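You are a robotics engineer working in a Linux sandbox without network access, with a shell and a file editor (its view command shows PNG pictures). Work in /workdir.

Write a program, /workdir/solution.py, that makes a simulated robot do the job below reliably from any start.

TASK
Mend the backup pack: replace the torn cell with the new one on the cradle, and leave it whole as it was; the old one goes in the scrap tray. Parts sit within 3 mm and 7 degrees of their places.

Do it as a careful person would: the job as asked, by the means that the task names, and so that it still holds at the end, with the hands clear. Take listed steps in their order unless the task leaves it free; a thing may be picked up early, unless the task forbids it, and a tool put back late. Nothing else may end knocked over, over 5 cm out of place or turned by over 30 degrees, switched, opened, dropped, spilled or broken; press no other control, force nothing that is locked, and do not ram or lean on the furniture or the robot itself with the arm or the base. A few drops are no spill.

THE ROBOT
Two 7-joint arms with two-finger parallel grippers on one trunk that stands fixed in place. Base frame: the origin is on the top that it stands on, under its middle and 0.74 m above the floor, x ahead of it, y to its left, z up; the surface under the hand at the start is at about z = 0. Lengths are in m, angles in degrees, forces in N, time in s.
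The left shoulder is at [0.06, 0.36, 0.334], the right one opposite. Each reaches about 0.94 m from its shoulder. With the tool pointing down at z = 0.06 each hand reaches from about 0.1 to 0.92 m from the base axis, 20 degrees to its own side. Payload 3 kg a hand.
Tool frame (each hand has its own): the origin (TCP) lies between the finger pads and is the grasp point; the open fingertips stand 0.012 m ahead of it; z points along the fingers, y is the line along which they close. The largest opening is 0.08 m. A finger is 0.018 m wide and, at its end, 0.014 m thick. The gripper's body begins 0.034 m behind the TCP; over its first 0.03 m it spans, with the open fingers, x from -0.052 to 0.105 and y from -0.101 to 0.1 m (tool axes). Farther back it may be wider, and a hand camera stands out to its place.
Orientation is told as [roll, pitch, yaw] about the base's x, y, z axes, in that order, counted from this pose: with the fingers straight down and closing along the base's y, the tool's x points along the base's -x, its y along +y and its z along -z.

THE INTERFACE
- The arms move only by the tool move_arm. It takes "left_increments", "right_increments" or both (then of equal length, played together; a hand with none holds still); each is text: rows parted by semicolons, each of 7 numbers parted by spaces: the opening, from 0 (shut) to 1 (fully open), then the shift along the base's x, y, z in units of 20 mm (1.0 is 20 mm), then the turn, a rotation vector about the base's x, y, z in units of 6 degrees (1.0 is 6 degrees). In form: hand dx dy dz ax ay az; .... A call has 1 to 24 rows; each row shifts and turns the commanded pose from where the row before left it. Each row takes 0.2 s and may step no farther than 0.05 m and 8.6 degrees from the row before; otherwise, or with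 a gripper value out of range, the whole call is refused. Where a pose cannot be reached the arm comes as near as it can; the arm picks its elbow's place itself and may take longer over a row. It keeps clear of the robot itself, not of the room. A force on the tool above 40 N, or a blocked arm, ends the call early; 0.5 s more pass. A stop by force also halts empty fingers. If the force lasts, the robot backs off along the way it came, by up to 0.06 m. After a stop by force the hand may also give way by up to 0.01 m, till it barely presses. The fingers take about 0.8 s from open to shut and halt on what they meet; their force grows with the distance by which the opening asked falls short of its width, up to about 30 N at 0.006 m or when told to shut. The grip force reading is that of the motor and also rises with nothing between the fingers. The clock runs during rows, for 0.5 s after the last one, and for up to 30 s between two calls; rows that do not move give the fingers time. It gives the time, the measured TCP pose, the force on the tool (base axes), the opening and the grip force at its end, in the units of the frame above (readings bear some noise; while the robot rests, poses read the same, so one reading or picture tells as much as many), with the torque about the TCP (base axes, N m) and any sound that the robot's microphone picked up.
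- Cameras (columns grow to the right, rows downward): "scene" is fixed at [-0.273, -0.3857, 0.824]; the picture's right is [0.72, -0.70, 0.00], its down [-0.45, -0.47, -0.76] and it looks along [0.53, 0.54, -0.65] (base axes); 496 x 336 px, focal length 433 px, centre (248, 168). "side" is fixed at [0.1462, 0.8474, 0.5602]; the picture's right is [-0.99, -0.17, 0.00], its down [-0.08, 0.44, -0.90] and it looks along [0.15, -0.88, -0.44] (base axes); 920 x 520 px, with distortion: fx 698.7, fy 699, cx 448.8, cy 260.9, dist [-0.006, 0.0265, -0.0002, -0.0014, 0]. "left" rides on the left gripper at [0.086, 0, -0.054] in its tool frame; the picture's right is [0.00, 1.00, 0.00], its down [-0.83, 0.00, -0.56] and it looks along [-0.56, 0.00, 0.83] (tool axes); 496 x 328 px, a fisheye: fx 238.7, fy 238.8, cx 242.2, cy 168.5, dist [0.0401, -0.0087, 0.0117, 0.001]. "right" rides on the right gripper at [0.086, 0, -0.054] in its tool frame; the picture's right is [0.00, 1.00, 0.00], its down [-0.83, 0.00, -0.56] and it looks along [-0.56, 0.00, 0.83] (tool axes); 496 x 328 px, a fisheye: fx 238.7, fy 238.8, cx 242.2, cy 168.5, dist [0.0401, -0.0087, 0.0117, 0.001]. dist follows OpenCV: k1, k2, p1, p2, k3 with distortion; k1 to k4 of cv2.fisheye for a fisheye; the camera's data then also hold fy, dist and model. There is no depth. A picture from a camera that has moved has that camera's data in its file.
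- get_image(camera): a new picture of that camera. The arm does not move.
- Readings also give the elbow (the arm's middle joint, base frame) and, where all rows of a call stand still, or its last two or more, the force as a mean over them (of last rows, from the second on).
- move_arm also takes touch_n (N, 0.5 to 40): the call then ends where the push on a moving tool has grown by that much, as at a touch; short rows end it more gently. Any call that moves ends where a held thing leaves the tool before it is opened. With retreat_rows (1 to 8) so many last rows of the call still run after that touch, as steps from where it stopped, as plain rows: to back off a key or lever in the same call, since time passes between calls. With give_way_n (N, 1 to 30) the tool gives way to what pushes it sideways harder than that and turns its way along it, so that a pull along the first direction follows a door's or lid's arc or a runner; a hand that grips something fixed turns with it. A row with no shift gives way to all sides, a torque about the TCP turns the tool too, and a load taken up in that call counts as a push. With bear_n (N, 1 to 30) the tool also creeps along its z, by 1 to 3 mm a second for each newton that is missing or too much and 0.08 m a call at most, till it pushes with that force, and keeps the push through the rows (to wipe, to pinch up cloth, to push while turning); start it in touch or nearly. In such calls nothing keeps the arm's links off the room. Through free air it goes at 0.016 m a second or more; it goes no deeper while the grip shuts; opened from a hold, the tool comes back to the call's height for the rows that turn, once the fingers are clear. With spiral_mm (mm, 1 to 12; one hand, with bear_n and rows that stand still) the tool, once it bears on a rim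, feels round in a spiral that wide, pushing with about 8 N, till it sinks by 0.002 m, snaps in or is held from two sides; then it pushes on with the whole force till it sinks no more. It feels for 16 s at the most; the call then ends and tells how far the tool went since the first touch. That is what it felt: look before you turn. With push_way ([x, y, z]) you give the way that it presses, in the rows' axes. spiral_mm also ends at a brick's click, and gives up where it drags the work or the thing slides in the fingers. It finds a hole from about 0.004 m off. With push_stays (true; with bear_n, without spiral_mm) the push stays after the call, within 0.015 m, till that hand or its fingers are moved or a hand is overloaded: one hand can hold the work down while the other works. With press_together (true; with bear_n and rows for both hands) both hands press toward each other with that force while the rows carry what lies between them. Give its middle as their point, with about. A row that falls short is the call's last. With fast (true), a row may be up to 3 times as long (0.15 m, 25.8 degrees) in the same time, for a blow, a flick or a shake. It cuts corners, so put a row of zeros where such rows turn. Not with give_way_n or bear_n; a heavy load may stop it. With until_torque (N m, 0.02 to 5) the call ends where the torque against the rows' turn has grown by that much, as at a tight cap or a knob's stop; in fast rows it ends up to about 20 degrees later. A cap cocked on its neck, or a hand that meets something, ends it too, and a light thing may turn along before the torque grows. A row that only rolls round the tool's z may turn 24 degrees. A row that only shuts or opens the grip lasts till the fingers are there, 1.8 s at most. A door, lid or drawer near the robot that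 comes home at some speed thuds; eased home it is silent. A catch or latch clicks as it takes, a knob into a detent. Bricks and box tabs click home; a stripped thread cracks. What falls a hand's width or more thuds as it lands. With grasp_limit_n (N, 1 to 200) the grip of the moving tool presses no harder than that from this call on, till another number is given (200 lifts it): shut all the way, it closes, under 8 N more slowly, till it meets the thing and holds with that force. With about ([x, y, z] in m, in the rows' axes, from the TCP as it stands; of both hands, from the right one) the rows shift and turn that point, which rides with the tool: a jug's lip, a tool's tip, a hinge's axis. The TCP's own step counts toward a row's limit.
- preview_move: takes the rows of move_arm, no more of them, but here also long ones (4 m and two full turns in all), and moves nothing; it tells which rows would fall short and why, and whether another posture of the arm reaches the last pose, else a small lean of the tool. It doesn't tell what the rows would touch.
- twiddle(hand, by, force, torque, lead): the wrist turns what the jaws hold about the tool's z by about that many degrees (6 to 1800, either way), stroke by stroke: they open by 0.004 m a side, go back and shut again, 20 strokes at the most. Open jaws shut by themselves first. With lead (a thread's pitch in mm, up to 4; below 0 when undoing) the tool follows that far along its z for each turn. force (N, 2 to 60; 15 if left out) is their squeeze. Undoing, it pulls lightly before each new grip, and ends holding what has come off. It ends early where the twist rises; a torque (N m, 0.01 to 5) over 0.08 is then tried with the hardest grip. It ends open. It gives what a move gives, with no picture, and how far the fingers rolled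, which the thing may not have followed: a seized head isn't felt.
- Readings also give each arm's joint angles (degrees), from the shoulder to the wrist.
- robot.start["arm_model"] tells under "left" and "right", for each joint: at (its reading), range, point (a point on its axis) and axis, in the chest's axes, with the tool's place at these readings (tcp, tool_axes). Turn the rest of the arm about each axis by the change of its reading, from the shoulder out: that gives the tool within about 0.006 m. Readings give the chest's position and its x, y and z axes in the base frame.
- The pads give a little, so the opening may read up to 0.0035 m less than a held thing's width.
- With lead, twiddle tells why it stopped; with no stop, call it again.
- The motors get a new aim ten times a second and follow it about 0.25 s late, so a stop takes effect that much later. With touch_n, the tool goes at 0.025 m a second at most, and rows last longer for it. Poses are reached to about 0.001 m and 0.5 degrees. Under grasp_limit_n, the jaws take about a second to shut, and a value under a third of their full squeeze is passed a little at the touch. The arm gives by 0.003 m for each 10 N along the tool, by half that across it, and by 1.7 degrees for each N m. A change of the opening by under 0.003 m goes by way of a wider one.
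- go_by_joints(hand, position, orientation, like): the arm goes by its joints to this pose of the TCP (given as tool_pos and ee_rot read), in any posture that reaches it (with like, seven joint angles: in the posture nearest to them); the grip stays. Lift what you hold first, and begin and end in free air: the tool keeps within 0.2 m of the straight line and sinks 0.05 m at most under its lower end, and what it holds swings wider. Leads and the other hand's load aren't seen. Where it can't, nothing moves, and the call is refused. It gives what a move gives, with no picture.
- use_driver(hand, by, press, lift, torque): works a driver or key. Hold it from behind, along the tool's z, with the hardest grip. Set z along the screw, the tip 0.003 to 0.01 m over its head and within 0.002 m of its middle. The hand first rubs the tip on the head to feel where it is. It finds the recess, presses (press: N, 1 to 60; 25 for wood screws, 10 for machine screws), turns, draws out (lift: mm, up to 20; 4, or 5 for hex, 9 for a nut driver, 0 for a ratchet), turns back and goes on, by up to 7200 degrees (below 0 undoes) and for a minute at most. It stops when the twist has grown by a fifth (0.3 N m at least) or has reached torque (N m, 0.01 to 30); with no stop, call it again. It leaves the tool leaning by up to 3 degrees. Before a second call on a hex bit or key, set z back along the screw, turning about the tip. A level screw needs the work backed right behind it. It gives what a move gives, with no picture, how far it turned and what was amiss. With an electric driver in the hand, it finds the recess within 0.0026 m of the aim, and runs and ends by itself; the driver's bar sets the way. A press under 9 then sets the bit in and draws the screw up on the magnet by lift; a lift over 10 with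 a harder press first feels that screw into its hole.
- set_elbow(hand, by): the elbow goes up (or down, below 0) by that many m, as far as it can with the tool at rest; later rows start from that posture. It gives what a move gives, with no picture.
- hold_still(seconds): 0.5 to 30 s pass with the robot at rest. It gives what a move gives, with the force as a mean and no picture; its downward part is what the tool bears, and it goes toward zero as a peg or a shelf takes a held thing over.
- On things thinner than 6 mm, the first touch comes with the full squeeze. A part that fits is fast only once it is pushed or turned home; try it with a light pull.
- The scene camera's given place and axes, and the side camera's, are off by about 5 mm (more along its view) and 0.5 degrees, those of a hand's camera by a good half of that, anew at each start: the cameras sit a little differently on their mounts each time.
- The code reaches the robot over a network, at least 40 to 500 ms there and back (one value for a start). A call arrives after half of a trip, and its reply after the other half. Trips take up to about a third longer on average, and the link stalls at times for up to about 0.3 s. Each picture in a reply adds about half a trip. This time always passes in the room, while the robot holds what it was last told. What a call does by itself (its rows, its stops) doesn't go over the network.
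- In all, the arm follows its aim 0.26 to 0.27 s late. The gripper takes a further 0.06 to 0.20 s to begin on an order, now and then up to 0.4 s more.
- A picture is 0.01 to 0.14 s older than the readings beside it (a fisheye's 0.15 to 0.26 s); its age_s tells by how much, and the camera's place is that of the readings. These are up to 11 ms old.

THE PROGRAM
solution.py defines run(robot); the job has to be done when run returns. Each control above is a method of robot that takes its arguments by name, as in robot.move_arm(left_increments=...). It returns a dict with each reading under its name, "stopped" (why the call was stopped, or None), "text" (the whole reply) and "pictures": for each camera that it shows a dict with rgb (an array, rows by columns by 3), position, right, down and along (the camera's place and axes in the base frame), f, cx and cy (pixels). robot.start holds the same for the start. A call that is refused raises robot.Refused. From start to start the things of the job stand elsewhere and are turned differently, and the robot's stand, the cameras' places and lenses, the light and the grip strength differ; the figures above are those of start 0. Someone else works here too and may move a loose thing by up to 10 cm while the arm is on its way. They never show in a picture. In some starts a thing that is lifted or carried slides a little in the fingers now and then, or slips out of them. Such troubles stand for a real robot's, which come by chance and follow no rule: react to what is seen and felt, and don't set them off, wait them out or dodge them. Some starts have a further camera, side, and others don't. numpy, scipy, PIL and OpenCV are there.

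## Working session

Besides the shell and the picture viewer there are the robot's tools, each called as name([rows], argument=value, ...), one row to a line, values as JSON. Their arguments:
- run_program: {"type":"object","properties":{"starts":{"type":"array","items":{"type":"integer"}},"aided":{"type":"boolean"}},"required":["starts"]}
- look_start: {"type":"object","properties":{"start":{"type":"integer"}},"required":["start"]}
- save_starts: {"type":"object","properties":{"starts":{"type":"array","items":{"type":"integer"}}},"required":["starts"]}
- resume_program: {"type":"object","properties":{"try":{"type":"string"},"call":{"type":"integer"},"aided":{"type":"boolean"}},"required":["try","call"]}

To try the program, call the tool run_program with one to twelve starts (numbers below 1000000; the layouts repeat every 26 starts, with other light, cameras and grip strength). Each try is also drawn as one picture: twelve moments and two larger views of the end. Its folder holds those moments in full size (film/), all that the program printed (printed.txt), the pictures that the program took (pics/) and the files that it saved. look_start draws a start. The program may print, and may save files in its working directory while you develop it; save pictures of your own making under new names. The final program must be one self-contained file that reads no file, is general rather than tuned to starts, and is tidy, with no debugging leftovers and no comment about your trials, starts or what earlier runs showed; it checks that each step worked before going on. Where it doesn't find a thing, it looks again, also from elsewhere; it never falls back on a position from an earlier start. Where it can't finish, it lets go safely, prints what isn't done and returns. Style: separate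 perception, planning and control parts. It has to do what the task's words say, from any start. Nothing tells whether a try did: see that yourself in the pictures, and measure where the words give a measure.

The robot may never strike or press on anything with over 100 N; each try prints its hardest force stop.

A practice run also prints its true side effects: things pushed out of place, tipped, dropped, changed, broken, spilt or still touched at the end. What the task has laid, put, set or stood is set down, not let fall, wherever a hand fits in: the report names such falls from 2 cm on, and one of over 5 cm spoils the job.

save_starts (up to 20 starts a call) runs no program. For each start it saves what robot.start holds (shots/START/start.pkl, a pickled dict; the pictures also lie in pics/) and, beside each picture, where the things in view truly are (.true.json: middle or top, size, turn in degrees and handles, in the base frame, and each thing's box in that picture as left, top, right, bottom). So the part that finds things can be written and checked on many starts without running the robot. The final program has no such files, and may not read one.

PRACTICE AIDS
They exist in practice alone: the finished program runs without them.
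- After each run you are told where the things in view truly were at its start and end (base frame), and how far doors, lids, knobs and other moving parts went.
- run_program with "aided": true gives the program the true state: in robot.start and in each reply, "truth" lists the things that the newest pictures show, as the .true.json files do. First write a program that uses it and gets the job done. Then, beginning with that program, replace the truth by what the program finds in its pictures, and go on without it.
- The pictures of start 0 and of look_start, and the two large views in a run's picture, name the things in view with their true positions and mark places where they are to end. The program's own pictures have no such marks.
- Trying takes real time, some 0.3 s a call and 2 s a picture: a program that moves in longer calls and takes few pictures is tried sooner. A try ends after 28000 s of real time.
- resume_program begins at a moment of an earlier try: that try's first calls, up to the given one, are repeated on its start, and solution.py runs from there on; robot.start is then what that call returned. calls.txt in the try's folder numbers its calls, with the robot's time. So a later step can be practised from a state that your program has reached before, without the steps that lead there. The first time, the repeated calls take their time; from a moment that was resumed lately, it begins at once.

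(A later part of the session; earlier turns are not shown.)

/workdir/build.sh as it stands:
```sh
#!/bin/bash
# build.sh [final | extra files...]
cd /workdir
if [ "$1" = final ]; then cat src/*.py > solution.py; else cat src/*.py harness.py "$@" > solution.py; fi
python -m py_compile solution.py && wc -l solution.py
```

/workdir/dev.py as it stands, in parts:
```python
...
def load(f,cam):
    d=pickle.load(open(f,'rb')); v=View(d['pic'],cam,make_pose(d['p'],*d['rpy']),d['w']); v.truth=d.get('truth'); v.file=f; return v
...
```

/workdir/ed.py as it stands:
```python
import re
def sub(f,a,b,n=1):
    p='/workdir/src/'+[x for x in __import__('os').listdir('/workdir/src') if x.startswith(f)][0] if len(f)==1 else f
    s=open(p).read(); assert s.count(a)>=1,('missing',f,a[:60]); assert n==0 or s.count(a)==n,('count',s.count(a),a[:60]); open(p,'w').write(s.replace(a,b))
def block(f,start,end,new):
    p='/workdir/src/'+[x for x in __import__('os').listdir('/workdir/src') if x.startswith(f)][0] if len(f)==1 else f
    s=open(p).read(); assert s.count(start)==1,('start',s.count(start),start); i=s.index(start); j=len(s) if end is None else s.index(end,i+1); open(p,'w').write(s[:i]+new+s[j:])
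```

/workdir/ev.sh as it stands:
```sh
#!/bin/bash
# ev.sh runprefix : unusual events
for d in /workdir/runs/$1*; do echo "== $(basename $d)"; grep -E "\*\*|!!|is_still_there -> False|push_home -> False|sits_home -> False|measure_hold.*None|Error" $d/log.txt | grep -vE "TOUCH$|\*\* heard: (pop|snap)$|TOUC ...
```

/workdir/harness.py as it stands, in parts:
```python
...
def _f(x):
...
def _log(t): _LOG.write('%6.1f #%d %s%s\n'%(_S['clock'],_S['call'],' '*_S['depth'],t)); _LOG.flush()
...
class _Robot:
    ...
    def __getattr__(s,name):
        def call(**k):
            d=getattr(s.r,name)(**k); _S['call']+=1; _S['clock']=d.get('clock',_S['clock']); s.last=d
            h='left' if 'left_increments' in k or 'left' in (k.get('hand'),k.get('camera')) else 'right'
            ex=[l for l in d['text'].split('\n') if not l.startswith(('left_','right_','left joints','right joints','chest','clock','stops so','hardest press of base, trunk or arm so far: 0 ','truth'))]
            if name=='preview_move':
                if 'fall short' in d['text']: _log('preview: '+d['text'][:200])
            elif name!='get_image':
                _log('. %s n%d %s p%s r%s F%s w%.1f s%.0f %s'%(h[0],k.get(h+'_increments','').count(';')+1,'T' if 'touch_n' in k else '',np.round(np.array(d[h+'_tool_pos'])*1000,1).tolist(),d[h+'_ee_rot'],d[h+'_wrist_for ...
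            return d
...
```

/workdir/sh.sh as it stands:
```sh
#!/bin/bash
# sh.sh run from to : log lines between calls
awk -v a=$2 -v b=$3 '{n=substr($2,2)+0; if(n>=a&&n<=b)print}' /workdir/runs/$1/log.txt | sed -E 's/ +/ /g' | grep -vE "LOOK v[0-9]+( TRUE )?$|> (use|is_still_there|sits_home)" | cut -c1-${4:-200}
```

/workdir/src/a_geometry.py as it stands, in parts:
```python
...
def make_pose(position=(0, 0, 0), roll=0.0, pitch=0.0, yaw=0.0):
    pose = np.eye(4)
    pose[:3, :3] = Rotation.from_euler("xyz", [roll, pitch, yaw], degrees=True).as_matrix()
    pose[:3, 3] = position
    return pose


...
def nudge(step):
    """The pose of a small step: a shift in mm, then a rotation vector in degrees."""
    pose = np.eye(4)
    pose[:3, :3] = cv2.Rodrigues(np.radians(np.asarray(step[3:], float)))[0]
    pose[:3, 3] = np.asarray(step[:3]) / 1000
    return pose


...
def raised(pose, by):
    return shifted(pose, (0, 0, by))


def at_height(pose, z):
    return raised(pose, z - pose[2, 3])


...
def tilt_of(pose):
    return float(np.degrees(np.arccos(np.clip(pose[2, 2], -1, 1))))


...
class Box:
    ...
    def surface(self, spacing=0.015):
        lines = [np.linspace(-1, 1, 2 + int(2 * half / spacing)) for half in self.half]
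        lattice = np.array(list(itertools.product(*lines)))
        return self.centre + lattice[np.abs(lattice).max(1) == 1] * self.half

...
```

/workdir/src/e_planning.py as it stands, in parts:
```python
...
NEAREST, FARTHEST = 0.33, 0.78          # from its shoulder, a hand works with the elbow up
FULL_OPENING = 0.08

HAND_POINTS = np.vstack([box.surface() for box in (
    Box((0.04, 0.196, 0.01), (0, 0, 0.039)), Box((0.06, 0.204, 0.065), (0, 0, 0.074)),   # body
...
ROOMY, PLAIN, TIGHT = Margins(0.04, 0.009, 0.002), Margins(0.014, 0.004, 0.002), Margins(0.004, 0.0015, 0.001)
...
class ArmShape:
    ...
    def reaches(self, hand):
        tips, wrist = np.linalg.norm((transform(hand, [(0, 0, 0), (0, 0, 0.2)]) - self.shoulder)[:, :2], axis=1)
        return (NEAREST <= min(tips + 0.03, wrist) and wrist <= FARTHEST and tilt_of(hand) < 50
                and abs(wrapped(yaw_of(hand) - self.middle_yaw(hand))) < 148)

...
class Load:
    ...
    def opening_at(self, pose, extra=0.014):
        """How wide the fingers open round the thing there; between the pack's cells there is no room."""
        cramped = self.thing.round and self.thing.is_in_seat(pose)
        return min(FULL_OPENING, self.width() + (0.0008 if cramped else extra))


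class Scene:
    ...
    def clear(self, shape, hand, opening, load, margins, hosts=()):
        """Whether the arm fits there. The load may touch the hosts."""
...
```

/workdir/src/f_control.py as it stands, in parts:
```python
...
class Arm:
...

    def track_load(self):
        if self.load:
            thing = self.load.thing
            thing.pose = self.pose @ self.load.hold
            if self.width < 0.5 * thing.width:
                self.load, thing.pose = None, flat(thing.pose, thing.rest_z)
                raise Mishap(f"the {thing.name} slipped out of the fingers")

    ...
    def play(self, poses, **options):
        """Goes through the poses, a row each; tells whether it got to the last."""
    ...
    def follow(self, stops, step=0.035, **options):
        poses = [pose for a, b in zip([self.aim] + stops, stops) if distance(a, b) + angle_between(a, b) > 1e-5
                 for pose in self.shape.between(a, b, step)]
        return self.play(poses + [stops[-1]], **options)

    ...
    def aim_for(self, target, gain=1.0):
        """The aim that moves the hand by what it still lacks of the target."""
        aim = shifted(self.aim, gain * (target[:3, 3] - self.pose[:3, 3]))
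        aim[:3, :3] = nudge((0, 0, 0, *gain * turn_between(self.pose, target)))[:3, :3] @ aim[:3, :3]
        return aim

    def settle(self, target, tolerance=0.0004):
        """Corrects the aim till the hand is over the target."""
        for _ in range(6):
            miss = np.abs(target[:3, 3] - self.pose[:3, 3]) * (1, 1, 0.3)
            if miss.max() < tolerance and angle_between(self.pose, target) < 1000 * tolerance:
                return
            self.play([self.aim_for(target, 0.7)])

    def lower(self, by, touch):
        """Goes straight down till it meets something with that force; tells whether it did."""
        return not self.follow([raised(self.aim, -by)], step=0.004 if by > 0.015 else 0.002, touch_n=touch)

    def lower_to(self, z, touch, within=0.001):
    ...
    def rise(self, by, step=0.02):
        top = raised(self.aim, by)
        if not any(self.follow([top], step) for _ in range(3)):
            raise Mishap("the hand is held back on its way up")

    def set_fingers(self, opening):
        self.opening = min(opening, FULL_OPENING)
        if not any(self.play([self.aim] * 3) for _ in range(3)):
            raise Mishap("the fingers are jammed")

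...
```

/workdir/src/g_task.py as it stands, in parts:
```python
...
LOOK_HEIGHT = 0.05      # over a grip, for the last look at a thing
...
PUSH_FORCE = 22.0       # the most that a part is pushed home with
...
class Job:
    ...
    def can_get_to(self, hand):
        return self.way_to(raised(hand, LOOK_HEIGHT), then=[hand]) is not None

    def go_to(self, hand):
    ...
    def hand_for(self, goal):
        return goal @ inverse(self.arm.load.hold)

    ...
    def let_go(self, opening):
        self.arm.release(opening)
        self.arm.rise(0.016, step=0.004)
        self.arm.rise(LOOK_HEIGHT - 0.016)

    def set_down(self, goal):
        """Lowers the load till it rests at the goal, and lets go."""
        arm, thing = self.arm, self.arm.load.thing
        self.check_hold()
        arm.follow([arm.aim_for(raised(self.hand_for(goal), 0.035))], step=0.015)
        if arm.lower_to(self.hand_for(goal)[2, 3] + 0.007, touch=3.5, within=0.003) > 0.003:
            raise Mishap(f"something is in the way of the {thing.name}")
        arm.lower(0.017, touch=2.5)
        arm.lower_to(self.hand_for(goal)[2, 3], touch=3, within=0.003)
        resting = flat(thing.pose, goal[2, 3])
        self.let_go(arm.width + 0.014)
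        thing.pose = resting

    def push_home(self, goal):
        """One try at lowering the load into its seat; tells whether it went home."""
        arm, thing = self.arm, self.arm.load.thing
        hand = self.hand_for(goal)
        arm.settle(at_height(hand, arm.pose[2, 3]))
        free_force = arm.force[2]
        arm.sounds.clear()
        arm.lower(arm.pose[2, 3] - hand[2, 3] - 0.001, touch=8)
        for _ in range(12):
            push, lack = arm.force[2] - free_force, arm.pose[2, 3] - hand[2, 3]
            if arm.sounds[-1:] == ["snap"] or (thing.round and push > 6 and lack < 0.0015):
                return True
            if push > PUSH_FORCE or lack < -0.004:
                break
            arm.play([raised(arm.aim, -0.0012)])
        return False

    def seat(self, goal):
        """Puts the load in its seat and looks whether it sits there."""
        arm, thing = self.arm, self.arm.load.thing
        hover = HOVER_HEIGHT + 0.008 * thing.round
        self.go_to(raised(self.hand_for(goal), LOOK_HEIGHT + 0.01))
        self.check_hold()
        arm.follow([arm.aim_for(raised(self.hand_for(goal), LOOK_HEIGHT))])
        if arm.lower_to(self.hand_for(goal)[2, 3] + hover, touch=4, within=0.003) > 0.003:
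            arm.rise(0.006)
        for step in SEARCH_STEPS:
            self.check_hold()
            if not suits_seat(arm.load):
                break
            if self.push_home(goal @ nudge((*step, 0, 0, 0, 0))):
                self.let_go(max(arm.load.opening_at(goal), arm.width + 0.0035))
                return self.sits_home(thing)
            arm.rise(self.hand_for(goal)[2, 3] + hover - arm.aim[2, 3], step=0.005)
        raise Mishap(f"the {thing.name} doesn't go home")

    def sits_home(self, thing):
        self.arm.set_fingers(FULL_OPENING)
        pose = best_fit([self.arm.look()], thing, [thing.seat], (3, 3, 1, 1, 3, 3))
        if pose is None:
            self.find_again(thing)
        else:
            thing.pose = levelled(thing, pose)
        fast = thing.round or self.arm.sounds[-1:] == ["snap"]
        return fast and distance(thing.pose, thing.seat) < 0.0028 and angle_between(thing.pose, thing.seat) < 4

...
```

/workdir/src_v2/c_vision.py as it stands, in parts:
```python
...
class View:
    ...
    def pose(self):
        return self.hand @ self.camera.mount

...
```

run_program(starts=[17,14,0,8,24,53,54,55,56,59,72,77], aided=true)

```text
start 17: the program ran to its end; ended at 612 s after 417 calls; force stops 0; side effects: none; picture: runs/015_start17/film.png
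truly, at the start (base frame, m): cell middle [0.095, 0.12, 0.017], turned -112.0 degrees; pack lid middle [0.248, -0.03, 0.049], turned -90.0 degrees; scrap top [0.203, -0.25, 0.004], turned -90.0 degrees; pack leaflet middle [0.438, 0.058, 0.133], turned -94.0 degrees; thumb nut middle [0.383, -0.49, 0.007], turned -90.0 degrees; thumb nut middle [0.383, -0.555, 0.007], turned -90.0 degrees; lower holder middle [0.308, -0.525, 0.043], turned -90.0 degrees; scrap tray middle [0.203, -0.25, 0.013], turned -90.0 degrees; module cell middle [0.203, -0.488, 0.037], turned 51.0 degrees; module cell middle [0.203, -0.526, 0.037], turned -43.0 degrees; module cell middle [0.163, -0.488, 0.037], turned -90.0 degrees; module cell middle [0.203, -0.564, 0.037], turned 145.0 degrees
truly, at the end (base frame, m): cell middle [0.248, -0.046, 0.017], turned -90.0 degrees; cell clip middle [0.27, -0.03, 0.032], turned -90.0 degrees; protection board middle [0.248, -0.03, 0.05], turned -90.0 degrees; pack lid middle [0.248, -0.03, 0.049], turned -90.0 degrees; torn cell middle [0.208, -0.249, 0.013], turned 165.0 degrees; scrap top [0.203, -0.25, 0.004], turned -90.0 degrees; pack leaflet middle [0.438, 0.058, 0.133], turned -94.0 degrees; cradle middle [0.095, 0.121, 0.008], turned -112.0 degrees; scrap tray middle [0.203, -0.25, 0.013], turned -90.0 degrees
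The new cell is in, the pack is closed and the torn cell lies in the scrap tray.

start 14: the program ran to its end; ended at 536 s after 372 calls; force stops 0; side effects: none; picture: runs/015_start14/film.png
truly, at the start (base frame, m): cell middle [0.279, 0.281, 0.017], turned -106.0 degrees; pack lid middle [0.298, 0.02, 0.049], turned -90.0 degrees; scrap top [0.253, -0.2, 0.004], turned -90.0 degrees; pack leaflet middle [0.512, -0.047, 0.133], turned -77.0 degrees; cradle middle [0.28, 0.282, 0.008], turned -106.0 degrees; thumb nut middle [0.433, -0.44, 0.007], turned -90.0 degrees
truly, at the end (base frame, m): cell middle [0.298, 0.068, 0.017], turned -90.0 degrees; cell middle [0.299, 0.036, 0.017], turned -90.0 degrees; cell middle [0.298, 0.004, 0.017], turned -90.0 degrees; cell middle [0.298, -0.028, 0.017], turned -90.0 degrees; cell clip middle [0.276, 0.02, 0.032], turned -90.0 degrees; protection board middle [0.298, 0.02, 0.05], turned -90.0 degrees; pack lid middle [0.298, 0.02, 0.049], turned -90.0 degrees; torn cell middle [0.253, -0.199, 0.013], turned -90.0 degrees; scrap top [0.253, -0.2, 0.004], turned -90.0 degrees; pack leaflet middle [0.512, -0.047, 0.133], turned -77.0 degrees; scrap tray middle [0.253, -0.2, 0.013], turned -90.0 degrees; cradle middle [0.28, 0.282, 0.008], turned -106.0 degrees
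The new cell is in, the pack is closed and the torn cell lies in the scrap tray.

start 0: the program ran to its end; ended at 523 s after 383 calls; force stops 0; side effects: none; picture: runs/015_start0/film.png
truly, at the start (base frame, m): cell middle [0.157, 0.165, 0.017], turned -99.0 degrees; pack lid middle [0.298, 0.02, 0.049], turned -90.0 degrees; scrap top [0.253, -0.2, 0.004], turned -90.0 degrees; pack leaflet middle [0.537, 0.116, 0.133], turned -97.0 degrees; scrap tray middle [0.253, -0.2, 0.013], turned -90.0 degrees; thumb nut middle [0.433, -0.44, 0.007], turned -90.0 degrees
truly, at the end (base frame, m): cell middle [0.298, 0.068, 0.017], turned -90.0 degrees; cell middle [0.298, 0.036, 0.017], turned -90.0 degrees; cell middle [0.299, 0.004, 0.017], turned -90.0 degrees; cell middle [0.298, -0.028, 0.017], turned -90.0 degrees; cell clip middle [0.276, 0.02, 0.032], turned -90.0 degrees; cell clip middle [0.32, 0.02, 0.032], turned -90.0 degrees; protection board middle [0.298, 0.02, 0.05], turned -90.0 degrees; pack lid middle [0.298, 0.02, 0.049], turned -90.0 degrees; torn cell middle [0.252, -0.198, 0.013], turned -90.0 degrees; scrap top [0.253, -0.2, 0.004], turned -90.0 degrees; pack leaflet middle [0.537, 0.116, 0.133], turned -97.0 degrees; cradle middle [0.158, 0.165, 0.008], turned -99.0 degrees; scrap tray middle [0.253, -0.2, 0.013], turned -90.0 degrees
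The new cell is in, the pack is closed and the torn cell lies in the scrap tray.

start 8: the program ran to its end; ended at 876 s after 569 calls; force stops 0; side effects: none; picture: runs/015_start8/film.png
truly, at the start (base frame, m): cell middle [0.197, 0.249, 0.017], turned -106.0 degrees; pack lid middle [0.348, 0.02, 0.049], turned -90.0 degrees; scrap top [0.303, -0.2, 0.004], turned -90.0 degrees; pack leaflet middle [0.521, -0.007, 0.133], turned -89.0 degrees
truly, at the end (base frame, m): cell middle [0.348, 0.068, 0.017], turned -90.0 degrees; cell middle [0.348, 0.037, 0.017], turned -90.0 degrees; cell middle [0.348, 0.004, 0.017], turned -90.0 degrees; cell middle [0.348, -0.027, 0.017], turned -90.0 degrees; cell clip middle [0.28, 0.219, 0.006], turned -90.0 degrees; cell clip middle [0.37, 0.02, 0.034], turned -90.0 degrees; protection board middle [0.339, 0.239, 0.009], turned -90.0 degrees; pack lid middle [0.192, 0.04, 0.035], turned -90.0 degrees; torn cell middle [0.318, -0.201, 0.013], turned -90.0 degrees; scrap top [0.303, -0.2, 0.004], turned -90.0 degrees; pack leaflet middle [0.521, -0.007, 0.133], turned -89.0 degrees; scrap tray middle [0.303, -0.2, 0.013], turned -90.0 degrees; cradle middle [0.197, 0.25, 0.008], turned -106.0 degrees
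Trying again: the far clip doesn't go home.
Trying again: the far clip doesn't go home.
Trying again: there is no place for the far clip.
Trying again: there is no place for the far clip.
Trying again: there is no place for the far clip.
Trying again: there is no place for the far clip.
Trying again: there is no place for the far clip.
Trying again: there is no place for the far clip.
Trying again: there is no place for the far clip.
Trying again: there is no place for the far clip.
Trying again: there is no place for the far clip.
Trying again: there is no place for the far clip.
Stopped: there is no place for the far clip. Not done: fit the far clip; fit the near clip; fit the board; fit the lid.

start 24: the program ran to its end; ended at 531 s after 373 calls; force stops 0; side effects: none; picture: runs/015_start24/film.png
truly, at the start (base frame, m): cell middle [0.207, 0.173, 0.017], turned -96.0 degrees; pack lid middle [0.348, 0.07, 0.049], turned -90.0 degrees; scrap top [0.303, -0.15, 0.004], turned -90.0 degrees; pack leaflet middle [0.576, 0.049, 0.133], turned -106.0 degrees; thumb nut middle [0.483, -0.39, 0.007], turned -90.0 degrees; thumb nut middle [0.483, -0.455, 0.007], turned -90.0 degrees; lower holder middle [0.408, -0.425, 0.043], turned -90.0 degrees; suction cup middle [0.288, 0.633, 0.018], turned -90.0 degrees; scrap tray middle [0.303, -0.15, 0.013], turned -90.0 degrees
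truly, at the end (base frame, m): cell middle [0.347, 0.054, 0.017], turned -90.0 degrees; pack lid middle [0.348, 0.07, 0.049], turned -90.0 degrees; torn cell middle [0.316, -0.151, 0.013], turned -105.0 degrees; scrap top [0.303, -0.15, 0.004], turned -90.0 degrees; pack leaflet middle [0.576, 0.049, 0.133], turned -106.0 degrees; cradle middle [0.207, 0.174, 0.008], turned -96.0 degrees; scrap tray middle [0.303, -0.15, 0.013], turned -90.0 degrees
The new cell is in, the pack is closed and the torn cell lies in the scrap tray.

start 53: the program ran to its end; ended at 657 s after 372 calls; force stops 0; side effects: none; picture: runs/015_start53/film.png
truly, at the start (base frame, m): cell middle [0.287, 0.207, 0.017], turned -106.0 degrees; pack lid middle [0.348, -0.03, 0.049], turned -90.0 degrees; scrap top [0.303, -0.25, 0.004], turned -90.0 degrees; pack leaflet middle [0.54, -0.053, 0.133], turned -90.0 degrees; scrap tray middle [0.303, -0.25, 0.013], turned -90.0 degrees; cradle middle [0.288, 0.208, 0.008], turned -106.0 degrees
truly, at the end (base frame, m): cell middle [0.348, 0.018, 0.017], turned -90.0 degrees; cell middle [0.347, -0.014, 0.017], turned -90.0 degrees; cell middle [0.349, -0.078, 0.017], turned -90.0 degrees; cell clip middle [0.37, -0.03, 0.032], turned -90.0 degrees; protection board middle [0.348, -0.03, 0.05], turned -90.0 degrees; pack lid middle [0.348, -0.03, 0.049], turned -90.0 degrees; torn cell middle [0.301, -0.253, 0.013], turned -90.0 degrees; scrap top [0.303, -0.25, 0.004], turned -90.0 degrees; pack leaflet middle [0.54, -0.053, 0.133], turned -90.0 degrees; scrap tray middle [0.303, -0.25, 0.013], turned -90.0 degrees; cradle middle [0.288, 0.207, 0.008], turned -106.0 degrees
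The new cell is in, the pack is closed and the torn cell lies in the scrap tray.

start 54: the program ran to its end; ended at 550 s after 399 calls; force stops 0; side effects: none; picture: runs/015_start54/film.png
truly, at the start (base frame, m): cell middle [0.113, 0.163, 0.017], turned -117.0 degrees; pack lid middle [0.298, 0.02, 0.049], turned -90.0 degrees; scrap top [0.253, -0.2, 0.004], turned -90.0 degrees; pack leaflet middle [0.513, 0.118, 0.133], turned -98.0 degrees; thumb nut middle [0.433, -0.44, 0.007], turned -90.0 degrees; thumb nut middle [0.433, -0.505, 0.007], turned -90.0 degrees; scrap tray middle [0.253, -0.2, 0.013], turned -90.0 degrees; lower holder middle [0.358, -0.475, 0.043], turned -90.0 degrees
truly, at the end (base frame, m): cell middle [0.298, 0.068, 0.017], turned -90.0 degrees; cell middle [0.298, 0.036, 0.017], turned -90.0 degrees; cell middle [0.299, -0.027, 0.017], turned -90.0 degrees; cell clip middle [0.276, 0.02, 0.032], turned -90.0 degrees; cell clip middle [0.32, 0.02, 0.032], turned -90.0 degrees; protection board middle [0.298, 0.02, 0.05], turned -90.0 degrees; pack lid middle [0.298, 0.02, 0.049], turned -90.0 degrees; torn cell middle [0.252, -0.201, 0.013], turned -90.0 degrees; scrap top [0.253, -0.2, 0.004], turned -90.0 degrees; pack leaflet middle [0.513, 0.118, 0.133], turned -98.0 degrees; scrap tray middle [0.253, -0.2, 0.013], turned -90.0 degrees; cradle middle [0.113, 0.163, 0.008], turned -118.0 degrees
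Trying again: the lid slipped out of the fingers.
The new cell is in, the pack is closed and the torn cell lies in the scrap tray.

start 55: the program ran to its end; ended at 764 s after 425 calls; force stops 0; side effects: none; picture: runs/015_start55/film.png
truly, at the start (base frame, m): cell middle [0.334, 0.197, 0.017], turned -71.0 degrees; pack lid middle [0.298, -0.03, 0.049], turned -90.0 degrees; scrap top [0.253, -0.25, 0.004], turned -90.0 degrees; pack leaflet middle [0.49, -0.12, 0.133], turned -90.0 degrees; thumb nut middle [0.433, -0.49, 0.007], turned -90.0 degrees; thumb nut middle [0.433, -0.555, 0.007], turned -90.0 degrees; lower holder middle [0.358, -0.525, 0.043], turned -90.0 degrees; scrap tray middle [0.253, -0.25, 0.013], turned -90.0 degrees; cradle middle [0.334, 0.198, 0.008], turned -71.0 degrees; module cell middle [0.253, -0.488, 0.037], turned 51.0 degrees
truly, at the end (base frame, m): cell middle [0.298, 0.018, 0.017], turned -90.0 degrees; cell middle [0.298, -0.014, 0.017], turned -90.0 degrees; cell middle [0.297, -0.046, 0.017], turned -90.0 degrees; cell middle [0.298, -0.078, 0.017], turned -90.0 degrees; cell clip middle [0.276, -0.03, 0.032], turned -90.0 degrees; cell clip middle [0.32, -0.03, 0.032], turned -90.0 degrees; protection board middle [0.298, -0.03, 0.05], turned -90.0 degrees; pack lid middle [0.298, -0.03, 0.049], turned -90.0 degrees; torn cell middle [0.252, -0.252, 0.013], turned -89.0 degrees; scrap top [0.253, -0.25, 0.004], turned -90.0 degrees; pack leaflet middle [0.49, -0.12, 0.133], turned -90.0 degrees; scrap tray middle [0.253, -0.25, 0.013], turned -90.0 degrees; cradle middle [0.334, 0.198, 0.008], turned -71.0 degrees
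Trying again: the near clip slipped out of the fingers.
Trying again: the lid slipped out of the fingers.
The new cell is in, the pack is closed and the torn cell lies in the scrap tray.

start 56: the program ran to its end; ended at 610 s after 446 calls; force stops 0; side effects: none; picture: runs/015_start56/film.png
truly, at the start (base frame, m): cell middle [0.166, 0.173, 0.017], turned -87.0 degrees; pack lid middle [0.298, -0.03, 0.049], turned -90.0 degrees; scrap top [0.253, -0.25, 0.004], turned -90.0 degrees; pack leaflet middle [0.542, -0.021, 0.133], turned -90.0 degrees; thumb nut middle [0.433, -0.49, 0.007], turned -90.0 degrees; thumb nut middle [0.433, -0.555, 0.007], turned -90.0 degrees; lower holder middle [0.358, -0.525, 0.043], turned -90.0 degrees; scrap tray middle [0.253, -0.25, 0.013], turned -90.0 degrees; module cell middle [0.253, -0.488, 0.037], turned 51.0 degrees
truly, at the end (base frame, m): cell middle [0.298, -0.046, 0.017], turned -90.0 degrees; pack lid middle [0.298, -0.03, 0.049], turned -90.0 degrees; torn cell middle [0.253, -0.251, 0.013], turned -90.0 degrees; scrap top [0.253, -0.25, 0.004], turned -90.0 degrees; pack leaflet middle [0.542, -0.021, 0.133], turned -90.0 degrees; scrap tray middle [0.253, -0.25, 0.013], turned -90.0 degrees; cradle middle [0.166, 0.174, 0.008], turned -87.0 degrees
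The new cell is in, the pack is closed and the torn cell lies in the scrap tray.

start 59: the program ran to its end; ended at 497 s after 385 calls; force stops 1, the hardest at 40 N; side effects: none; picture: runs/015_start59/film.png
truly, at the start (base frame, m): cell middle [0.17, 0.187, 0.017], turned -67.0 degrees; pack lid middle [0.348, 0.07, 0.049], turned -90.0 degrees; scrap top [0.303, -0.15, 0.004], turned -90.0 degrees; pack leaflet middle [0.568, 0.107, 0.133], turned -99.0 degrees; scrap tray middle [0.303, -0.15, 0.013], turned -90.0 degrees
truly, at the end (base frame, m): cell middle [0.347, 0.054, 0.017], turned -90.0 degrees; pack lid middle [0.348, 0.07, 0.049], turned -90.0 degrees; torn cell middle [0.317, -0.152, 0.013], turned -135.0 degrees; scrap top [0.303, -0.15, 0.004], turned -90.0 degrees; pack leaflet middle [0.568, 0.107, 0.133], turned -99.0 degrees; cradle middle [0.17, 0.188, 0.008], turned -67.0 degrees; scrap tray middle [0.303, -0.15, 0.013], turned -90.0 degrees
Trying again: the near clip slipped out of the fingers.
The new cell is in, the pack is closed and the torn cell lies in the scrap tray.

start 72: the program ran to its end; ended at 513 s after 351 calls; force stops 0; side effects: none; picture: runs/015_start72/film.png
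truly, at the start (base frame, m): cell middle [0.223, 0.236, 0.017], turned -88.0 degrees; pack lid middle [0.298, 0.07, 0.049], turned -90.0 degrees; scrap top [0.253, -0.15, 0.004], turned -90.0 degrees; pack leaflet middle [0.504, 0.166, 0.133], turned -84.0 degrees; thumb nut middle [0.433, -0.39, 0.007], turned -90.0 degrees; scrap tray middle [0.253, -0.15, 0.013], turned -90.0 degrees; thumb nut middle [0.433, -0.455, 0.007], turned -90.0 degrees; lower holder middle [0.358, -0.425, 0.043], turned -90.0 degrees
truly, at the end (base frame, m): cell middle [0.297, 0.054, 0.017], turned -90.0 degrees; pack lid middle [0.298, 0.07, 0.049], turned -90.0 degrees; torn cell middle [0.268, -0.134, 0.013], turned -75.0 degrees; scrap top [0.253, -0.15, 0.004], turned -90.0 degrees; pack leaflet middle [0.504, 0.166, 0.133], turned -84.0 degrees; cradle middle [0.223, 0.237, 0.008], turned -88.0 degrees; scrap tray middle [0.253, -0.15, 0.013], turned -90.0 degrees
The new cell is in, the pack is closed and the torn cell lies in the scrap tray.

start 77: the program ran to its end; ended at 597 s after 357 calls; force stops 1, the hardest at 40 N; side effects: none; picture: runs/015_start77/film.png
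truly, at the start (base frame, m): cell middle [0.266, 0.364, 0.017], turned -59.0 degrees; pack lid middle [0.298, 0.12, 0.049], turned -90.0 degrees; scrap top [0.253, -0.1, 0.004], turned -90.0 degrees; pack leaflet middle [0.51, 0.245, 0.133], turned -86.0 degrees; cradle middle [0.265, 0.365, 0.008], turned -59.0 degrees; suction cup middle [0.238, 0.683, 0.018], turned -90.0 degrees; gland nut middle [0.18, 0.683, 0.015], turned -90.0 degrees; scrap tray middle [0.253, -0.1, 0.013], turned -90.0 degrees; cup board middle [0.208, 0.755, 0.007], turned -90.0 degrees
truly, at the end (base frame, m): cell middle [0.298, 0.104, 0.017], turned -90.0 degrees; pack lid middle [0.298, 0.12, 0.049], turned -90.0 degrees; torn cell middle [0.266, -0.101, 0.013], turned -119.0 degrees; scrap top [0.253, -0.1, 0.004], turned -90.0 degrees; pack leaflet middle [0.51, 0.245, 0.133], turned -86.0 degrees; scrap tray middle [0.253, -0.1, 0.013], turned -90.0 degrees; cradle middle [0.266, 0.365, 0.008], turned -59.0 degrees
The new cell is in, the pack is closed and the torn cell lies in the scrap tray.
```

```bash
cd /workdir && ./ev.sh 015 7 210
```

```text
== 015_start0
== 015_start14
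== 015_start17
 582.2 #396 = measure_hold(v60, lid, [0.2 0.0 -0.3|0.0 0.1 -0.0]) -> None cpu 1.3
 592.5 #403 = measure_hold(v62, lid, [0.2 0.0 -0.9|-0.2 -0.1 0.2]) -> None cpu 1.3
== 015_start24
== 015_start53
== 015_start54
 1.2 #1 . l n3 p[472.5, 281.6, 420.0] F[-0.9, 0.3, -0.5] w80.2 s1 ** head pan, tilt: [0.7, 59.7]
 2.8 #2 . r n5 p[574.5, -229.8, 421.2] F[-0.1, 0.2, -0.7] w80.0 s-0 ** head pan, tilt: [0.7, 59.7]
 3.6 #3 . r n1 p[574.5, -229.8, 420.9] F[0.4, 0.3, 0.1] w80.0 s-0 ** head pan, tilt: [0.7, 59.7]
 6.3 #4 . r n1 p[467.0, -615.2, 419.7] F[-0.3, 0.3, -0.6] w80.0 s0 ** head pan, tilt: [0.7, 59.7]
 9.1 #5 . r n1 p[155.0, -830.6, 420.8] F[0.3, -0.9, 0.2] w80.0 s1 ** head pan, tilt: [0.7, 59.7]
 12.1 #6 . r n1 p[-214.7, -753.8, 420.2] F[0.1, -0.1, -0.5] w80.0 s-1 ** head pan, tilt: [0.7, 59.7]
 12.9 #7 . l n1 p[472.5, 281.6, 420.1] F[0.3, -0.2, -0.2] w80.2 s1 ** head pan, tilt: [0.7, 59.7]
== 015_start55
 252.3 #136 !! Mishap in set_down: the near clip slipped out of the fingers
 253.4 #137 . r n9 p[370.6, 120.6, 45.3] F[-0.7, 0.0, 0.1] w0.0 s7 ** stopped in row 1 (right hand): the held thing left the tool
 693.5 #384 . r n12 p[249.0, 25.2, 138.7] F[-1.2, -0.9, 0.4] w0.0 s0 ** stopped in row 10 (right hand): the held thing left the tool
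 693.5 #384 !! Mishap in seat: the lid slipped out of the fingers
== 015_start56
 451.6 #328 = is_still_there -> False
 489.2 #349 = measure_hold(v53, board, [-0.3 0.0 -10.8|0.0 20.0 180.0]) -> None cpu 1.9
 493.3 #353 = measure_hold(v54, board, [-0.3 0.0 -10.8|0.0 20.0 180.0]) -> None cpu 1.8
== 015_start59
 167.5 #114 . r n6 T p[235.7, 59.9, 17.3] F[0.1, -0.4, -0.8] w23.1 s-0 ** stopped in row 4 (right hand): the force on the tool passed its limit at 40 N (the readings are from after the stop)
 194.5 #136 !! Mishap in set_down: the near clip slipped out of the fingers
== 015_start72
== 015_start77
 203.9 #113 . r n6 T p[370.1, -80.1, 17.3] F[0.4, -0.4, 0.5] w23.0 s-5 ** stopped in row 4 (right hand): the force on the tool passed its limit at 40 N (the readings are from after the stop)
== 015_start8
 503.2 #299 = push_home -> False
 523.4 #315 = push_home -> False
 548.2 #336 = push_home -> False
 564.9 #349 = push_home -> False
 583.5 #364 = push_home -> False
 608.7 #385 = push_home -> False
 632.4 #405 = push_home -> False
```

View /workdir/runs/015_start54/film.png

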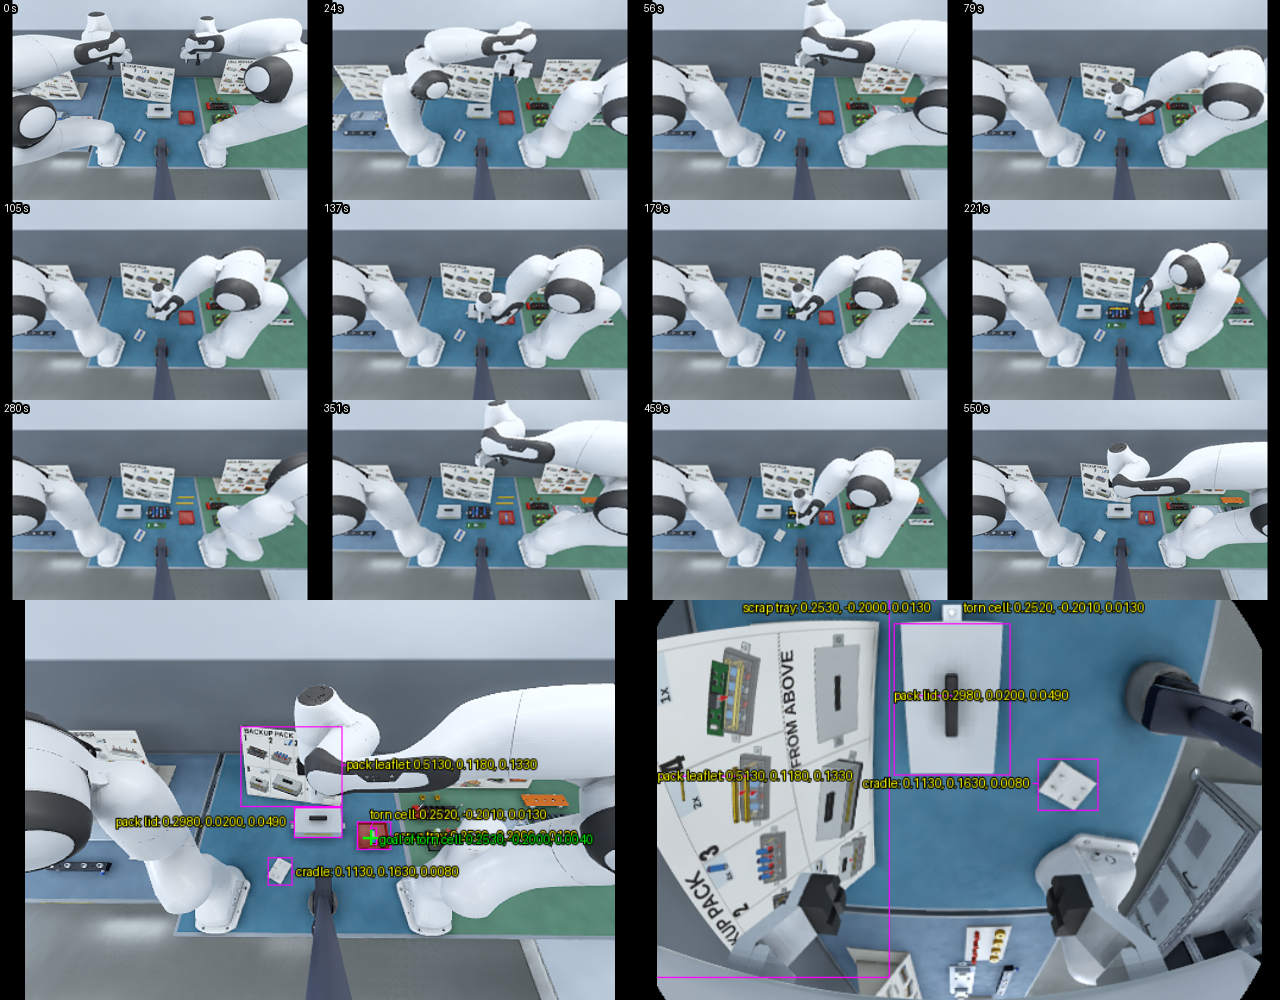

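```bash
cd /workdir && sed -i "s/'chest','clock'/'chest','head','clock'/" harness.py; grep -l "head pan" runs/*/log.txt; ./sh.sh 015_start8 280 300 170 | grep -v " fit "; ./sh.sh 015_start59 112 116 130
```

```text
runs/010_start3/log.txt
runs/015_start54/log.txt
 474.3 #280 LOOK v45 TRUE cell clip [0.4, 0.24, 0.051] y-90.0 t0
 474.3 #280 = measure_hold(v45, far clip, [0.2 0.0 -0.5|0.0 0.0 -0.0]) -> [0.1 -0.1 0.5|-0.0 0.8 0.3]
 474.3 #281 > seat([368.8 20.3 39.9|-8.0 0.0 90.3])
 481.5 #283 . r n21 p[368.6, 19.8, 119.9] r[-8.1, -0.9, 90.1] F[0.3, 0.0, -0.4] w11.3 s6 
 482.8 #284 . r n2 p[368.3, 19.8, 99.2] r[-8.1, -0.9, 90.1] F[-1.2, -0.1, 0.0] w11.3 s7 
 482.8 #285 LOOK v46 TRUE cell clip [0.37, 0.02, 0.091] y-90.0 t8
 482.8 #285 = measure_hold(v46, far clip, [0.1 -0.1 0.5|-0.0 0.8 0.3]) -> [0.3 -0.2 0.9|-0.0 1.3 0.3]
 485.4 #286 . r n2 p[368.4, 19.8, 88.8] r[-7.9, -1.4, 90.1] F[0.0, 0.3, 0.1] w11.3 s6 
 488.5 #287 . r n11 T p[369.3, 20.4, 51.5] r[-7.9, -1.4, 90.1] F[-0.2, 0.0, -0.9] w11.3 s6 
 488.5 #288 LOOK v47 TRUE cell clip [0.371, 0.02, 0.044] y-90.0 t8
 488.5 #288 = measure_hold(v47, far clip, [0.3 -0.2 0.9|-0.0 1.3 0.3]) -> [0.2 -0.2 0.8|-0.0 1.2 0.3]
 488.5 #288 > push_home([368.8 20.3 39.9|-8.0 0.0 90.3])
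 490.9 #289 . r n1 p[368.6, 19.9, 51.6] r[-7.9, -1.4, 90.1] F[-0.1, 0.2, -0.1] w11.3 s5 
 493.2 #290 . r n7 T p[368.7, 20.5, 41.3] r[-7.9, -1.1, 90.1] F[-0.3, -1.4, 4.2] w11.3 s6 
 494.3 #291 . r n1 p[368.7, 20.5, 40.9] r[-7.9, -1.2, 90.1] F[-1.0, 1.0, 5.1] w11.4 s6 
 495.3 #292 . r n1 p[368.8, 20.5, 40.8] r[-7.9, -1.2, 90.1] F[-2.5, -3.1, 7.6] w11.4 s6 
 496.4 #293 . r n1 p[368.7, 20.5, 40.7] r[-7.9, -1.2, 90.1] F[-1.6, -3.4, 10.5] w11.4 s6 
 497.5 #294 . r n1 p[368.7, 20.5, 40.7] r[-7.9, -1.3, 90.1] F[-2.2, -4.9, 13.5] w11.4 s6 
 498.6 #295 . r n1 p[368.8, 20.6, 40.6] r[-7.9, -1.4, 90.1] F[-3.6, -5.5, 15.7] w11.4 s6 
 499.8 #296 . r n1 p[368.9, 20.6, 40.4] r[-7.9, -1.6, 90.1] F[-4.6, -4.1, 19.9] w11.4 s6 
 501.0 #297 . r n1 p[369.1, 20.6, 39.3] r[-8.0, -1.5, 90.2] F[-5.3, -3.4, 20.5] w11.3 s6 
 502.1 #298 . r n1 p[368.9, 20.9, 38.5] r[-8.0, -1.4, 90.2] F[-5.1, -5.1, 20.1] w11.3 s6 
 503.2 #299 . r n1 p[368.9, 20.9, 38.2] r[-8.1, -1.4, 90.2] F[-3.1, -5.0, 22.7] w11.3 s6 
 503.2 #299 = push_home -> False
 505.3 #300 . r n6 p[368.1, 19.7, 51.6] r[-8.0, -1.1, 90.2] F[-0.7, -0.5, 0.2] w11.2 s6 
 164.1 #112 . r n2 p[236.3, 61.3, 52.5] r[-0.1, 0.0, 89.7] F[-0.1, -0.2, -0.4] w23.1 s-1 
 166.2 #113 . r n8 T p[236.1, 60.0, 24.4] r[-0.1, 0.0, 89.7] F[0.3, -0.1, -0.4] w23.1 s-0 
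 167.5 #114 . r n6 T p[235.7, 59.9, 17.3] r[0.0, 0.0, 89.7] F[0.1, -0.4, -0.8] w23.1 s-0 ** stopped in row 4 (right hand): the for
 168.9 #115 . r n3 p[235.7, 60.0, 17.3] r[-0.1, 0.0, 89.7] F[0.5, -0.2, 0.9] w37.2 s-0 
 170.5 #116 . r n5 p[235.9, 59.6, 33.2] r[-0.1, 0.0, 89.7] F[0.1, 0.0, 0.2] w37.2 s0 
```

```bash
cd /workdir && cat > e9.py <<'E'
from ed import *
block('g','    def push_home(','    def seat(','''    def push_home(self, hand, loosely=False):
        """One try at going down to that pose till a part snaps in or, loosely, lies in its seat."""
        arm = self.arm
        arm.settle(at_height(hand, arm.pose[2, 3]))
        free_force = arm.force[2]
        arm.sounds.clear()
        arm.lower(arm.pose[2, 3] - hand[2, 3] - 0.001, touch=8)
        for _ in range(12):
            push, lack = arm.force[2] - free_force, arm.pose[2, 3] - hand[2, 3]
            if arm.heard_snap() or (loosely and push > 6 and lack < 0.0018):
                return True
            if push > PUSH_FORCE or lack < -0.004:
                break
            arm.play([raised(arm.aim, -0.0012)])
        return False

    def press_home(self, thing):
        """Presses with the shut fingertips on a part that lies loose in its seat."""
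        arm, top = self.arm, thing.surface[:, 2].max()
        arm.set_fingers(0)
        for yaw in (90, -90, 60, -60, 120, -120):
            hand = thing.seat @ make_pose((0, 0, top + FINGERTIP), yaw=yaw)
            if (arm.shape.reaches(hand) and self.scene.clear(arm.shape, raised(hand, 0.003), 0, None, TIGHT)
                    and self.can_get_to(hand)):
                self.go_to(raised(hand, LOOK_HEIGHT))
                arm.follow([arm.aim_for(raised(hand, 0.02))], step=0.015)
                self.push_home(hand)
                arm.rise(LOOK_HEIGHT, step=0.01)
                return

''')
sub('g','''            if self.push_home(goal @ nudge((*step, 0, 0, 0, 0))):
                self.let_go(max(arm.load.opening_at(goal), arm.width + 0.0035))
''','''            if self.push_home(self.hand_for(goal @ nudge((*step, 0, 0, 0, 0))), thing.round or tilt_of(goal) > 1):
                self.let_go(max(arm.load.opening_at(goal), arm.width + 0.0035))
                if not thing.round and not arm.heard_snap():
                    self.press_home(thing)
''')
sub('g','self.arm.sounds[-1:] == ["snap"]','self.arm.heard_snap()')
sub('f','''    def track_load(self):''','''    def heard_snap(self):
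        return self.sounds[-1:] == ["snap"]

    def track_load(self):''')
sub('e','FULL_OPENING = 0.08\n','FULL_OPENING = 0.08\nFINGERTIP = 0.012                       # ahead of the TCP\n')
sub('f','''    def lower(self, by, touch):
        """Goes straight down till it meets something with that force; tells whether it did."""
        return not self.follow([raised(self.aim, -by)], step=0.004 if by > 0.015 else 0.002, touch_n=touch)
''','''    def lower(self, by, touch, step=None):
        """Goes straight down till it meets something with that force."""
        self.follow([raised(self.aim, -by)], step or (0.004 if by > 0.015 else 0.002), touch_n=touch)
''')
sub('g','arm.lower(0.017, touch=2.5)','arm.lower(0.017, touch=2.5, step=0.001)')
E
python e9.py; cat > inject.py <<'E'

import random as _rnd
_play=Arm.play; _DROPS={}
def _play2(s,poses,**o):
    j=_S['job']
    if s.load and not o and len(poses)>=4 and s.pose[2,3]>0.055 and _S.get('budget',0)>0 and _rnd.random()<0.6:
        k=_rnd.randint(1,len(poses)); _S['budget']-=1
        if _play(s,poses[:k]):
            _log('** DROP %s from %s'%(s.load.thing.name,_f(s.load.thing.pose)))
            s.opening=min(.08,s.width+.012); _play(s,[s.aim]*2); s.opening=0; s.load.hold=s.load.hold; _play(s,[raised(s.aim,.02)]+[raised(s.aim,.02)]*3)
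        return _play(s,poses[k:] or poses[-1:])
    return _play(s,poses,**o)
Arm.play=_play2
_mv=Job.move
def _mv2(s,*a): _S['budget']=1; return _mv(s,*a)
Job.move=_mv2
_pr=print
def print(t):
    if 'slipped' not in t: _pr(t[:90])
E
./build.sh inject.py
```

```text
1672 solution.py
```

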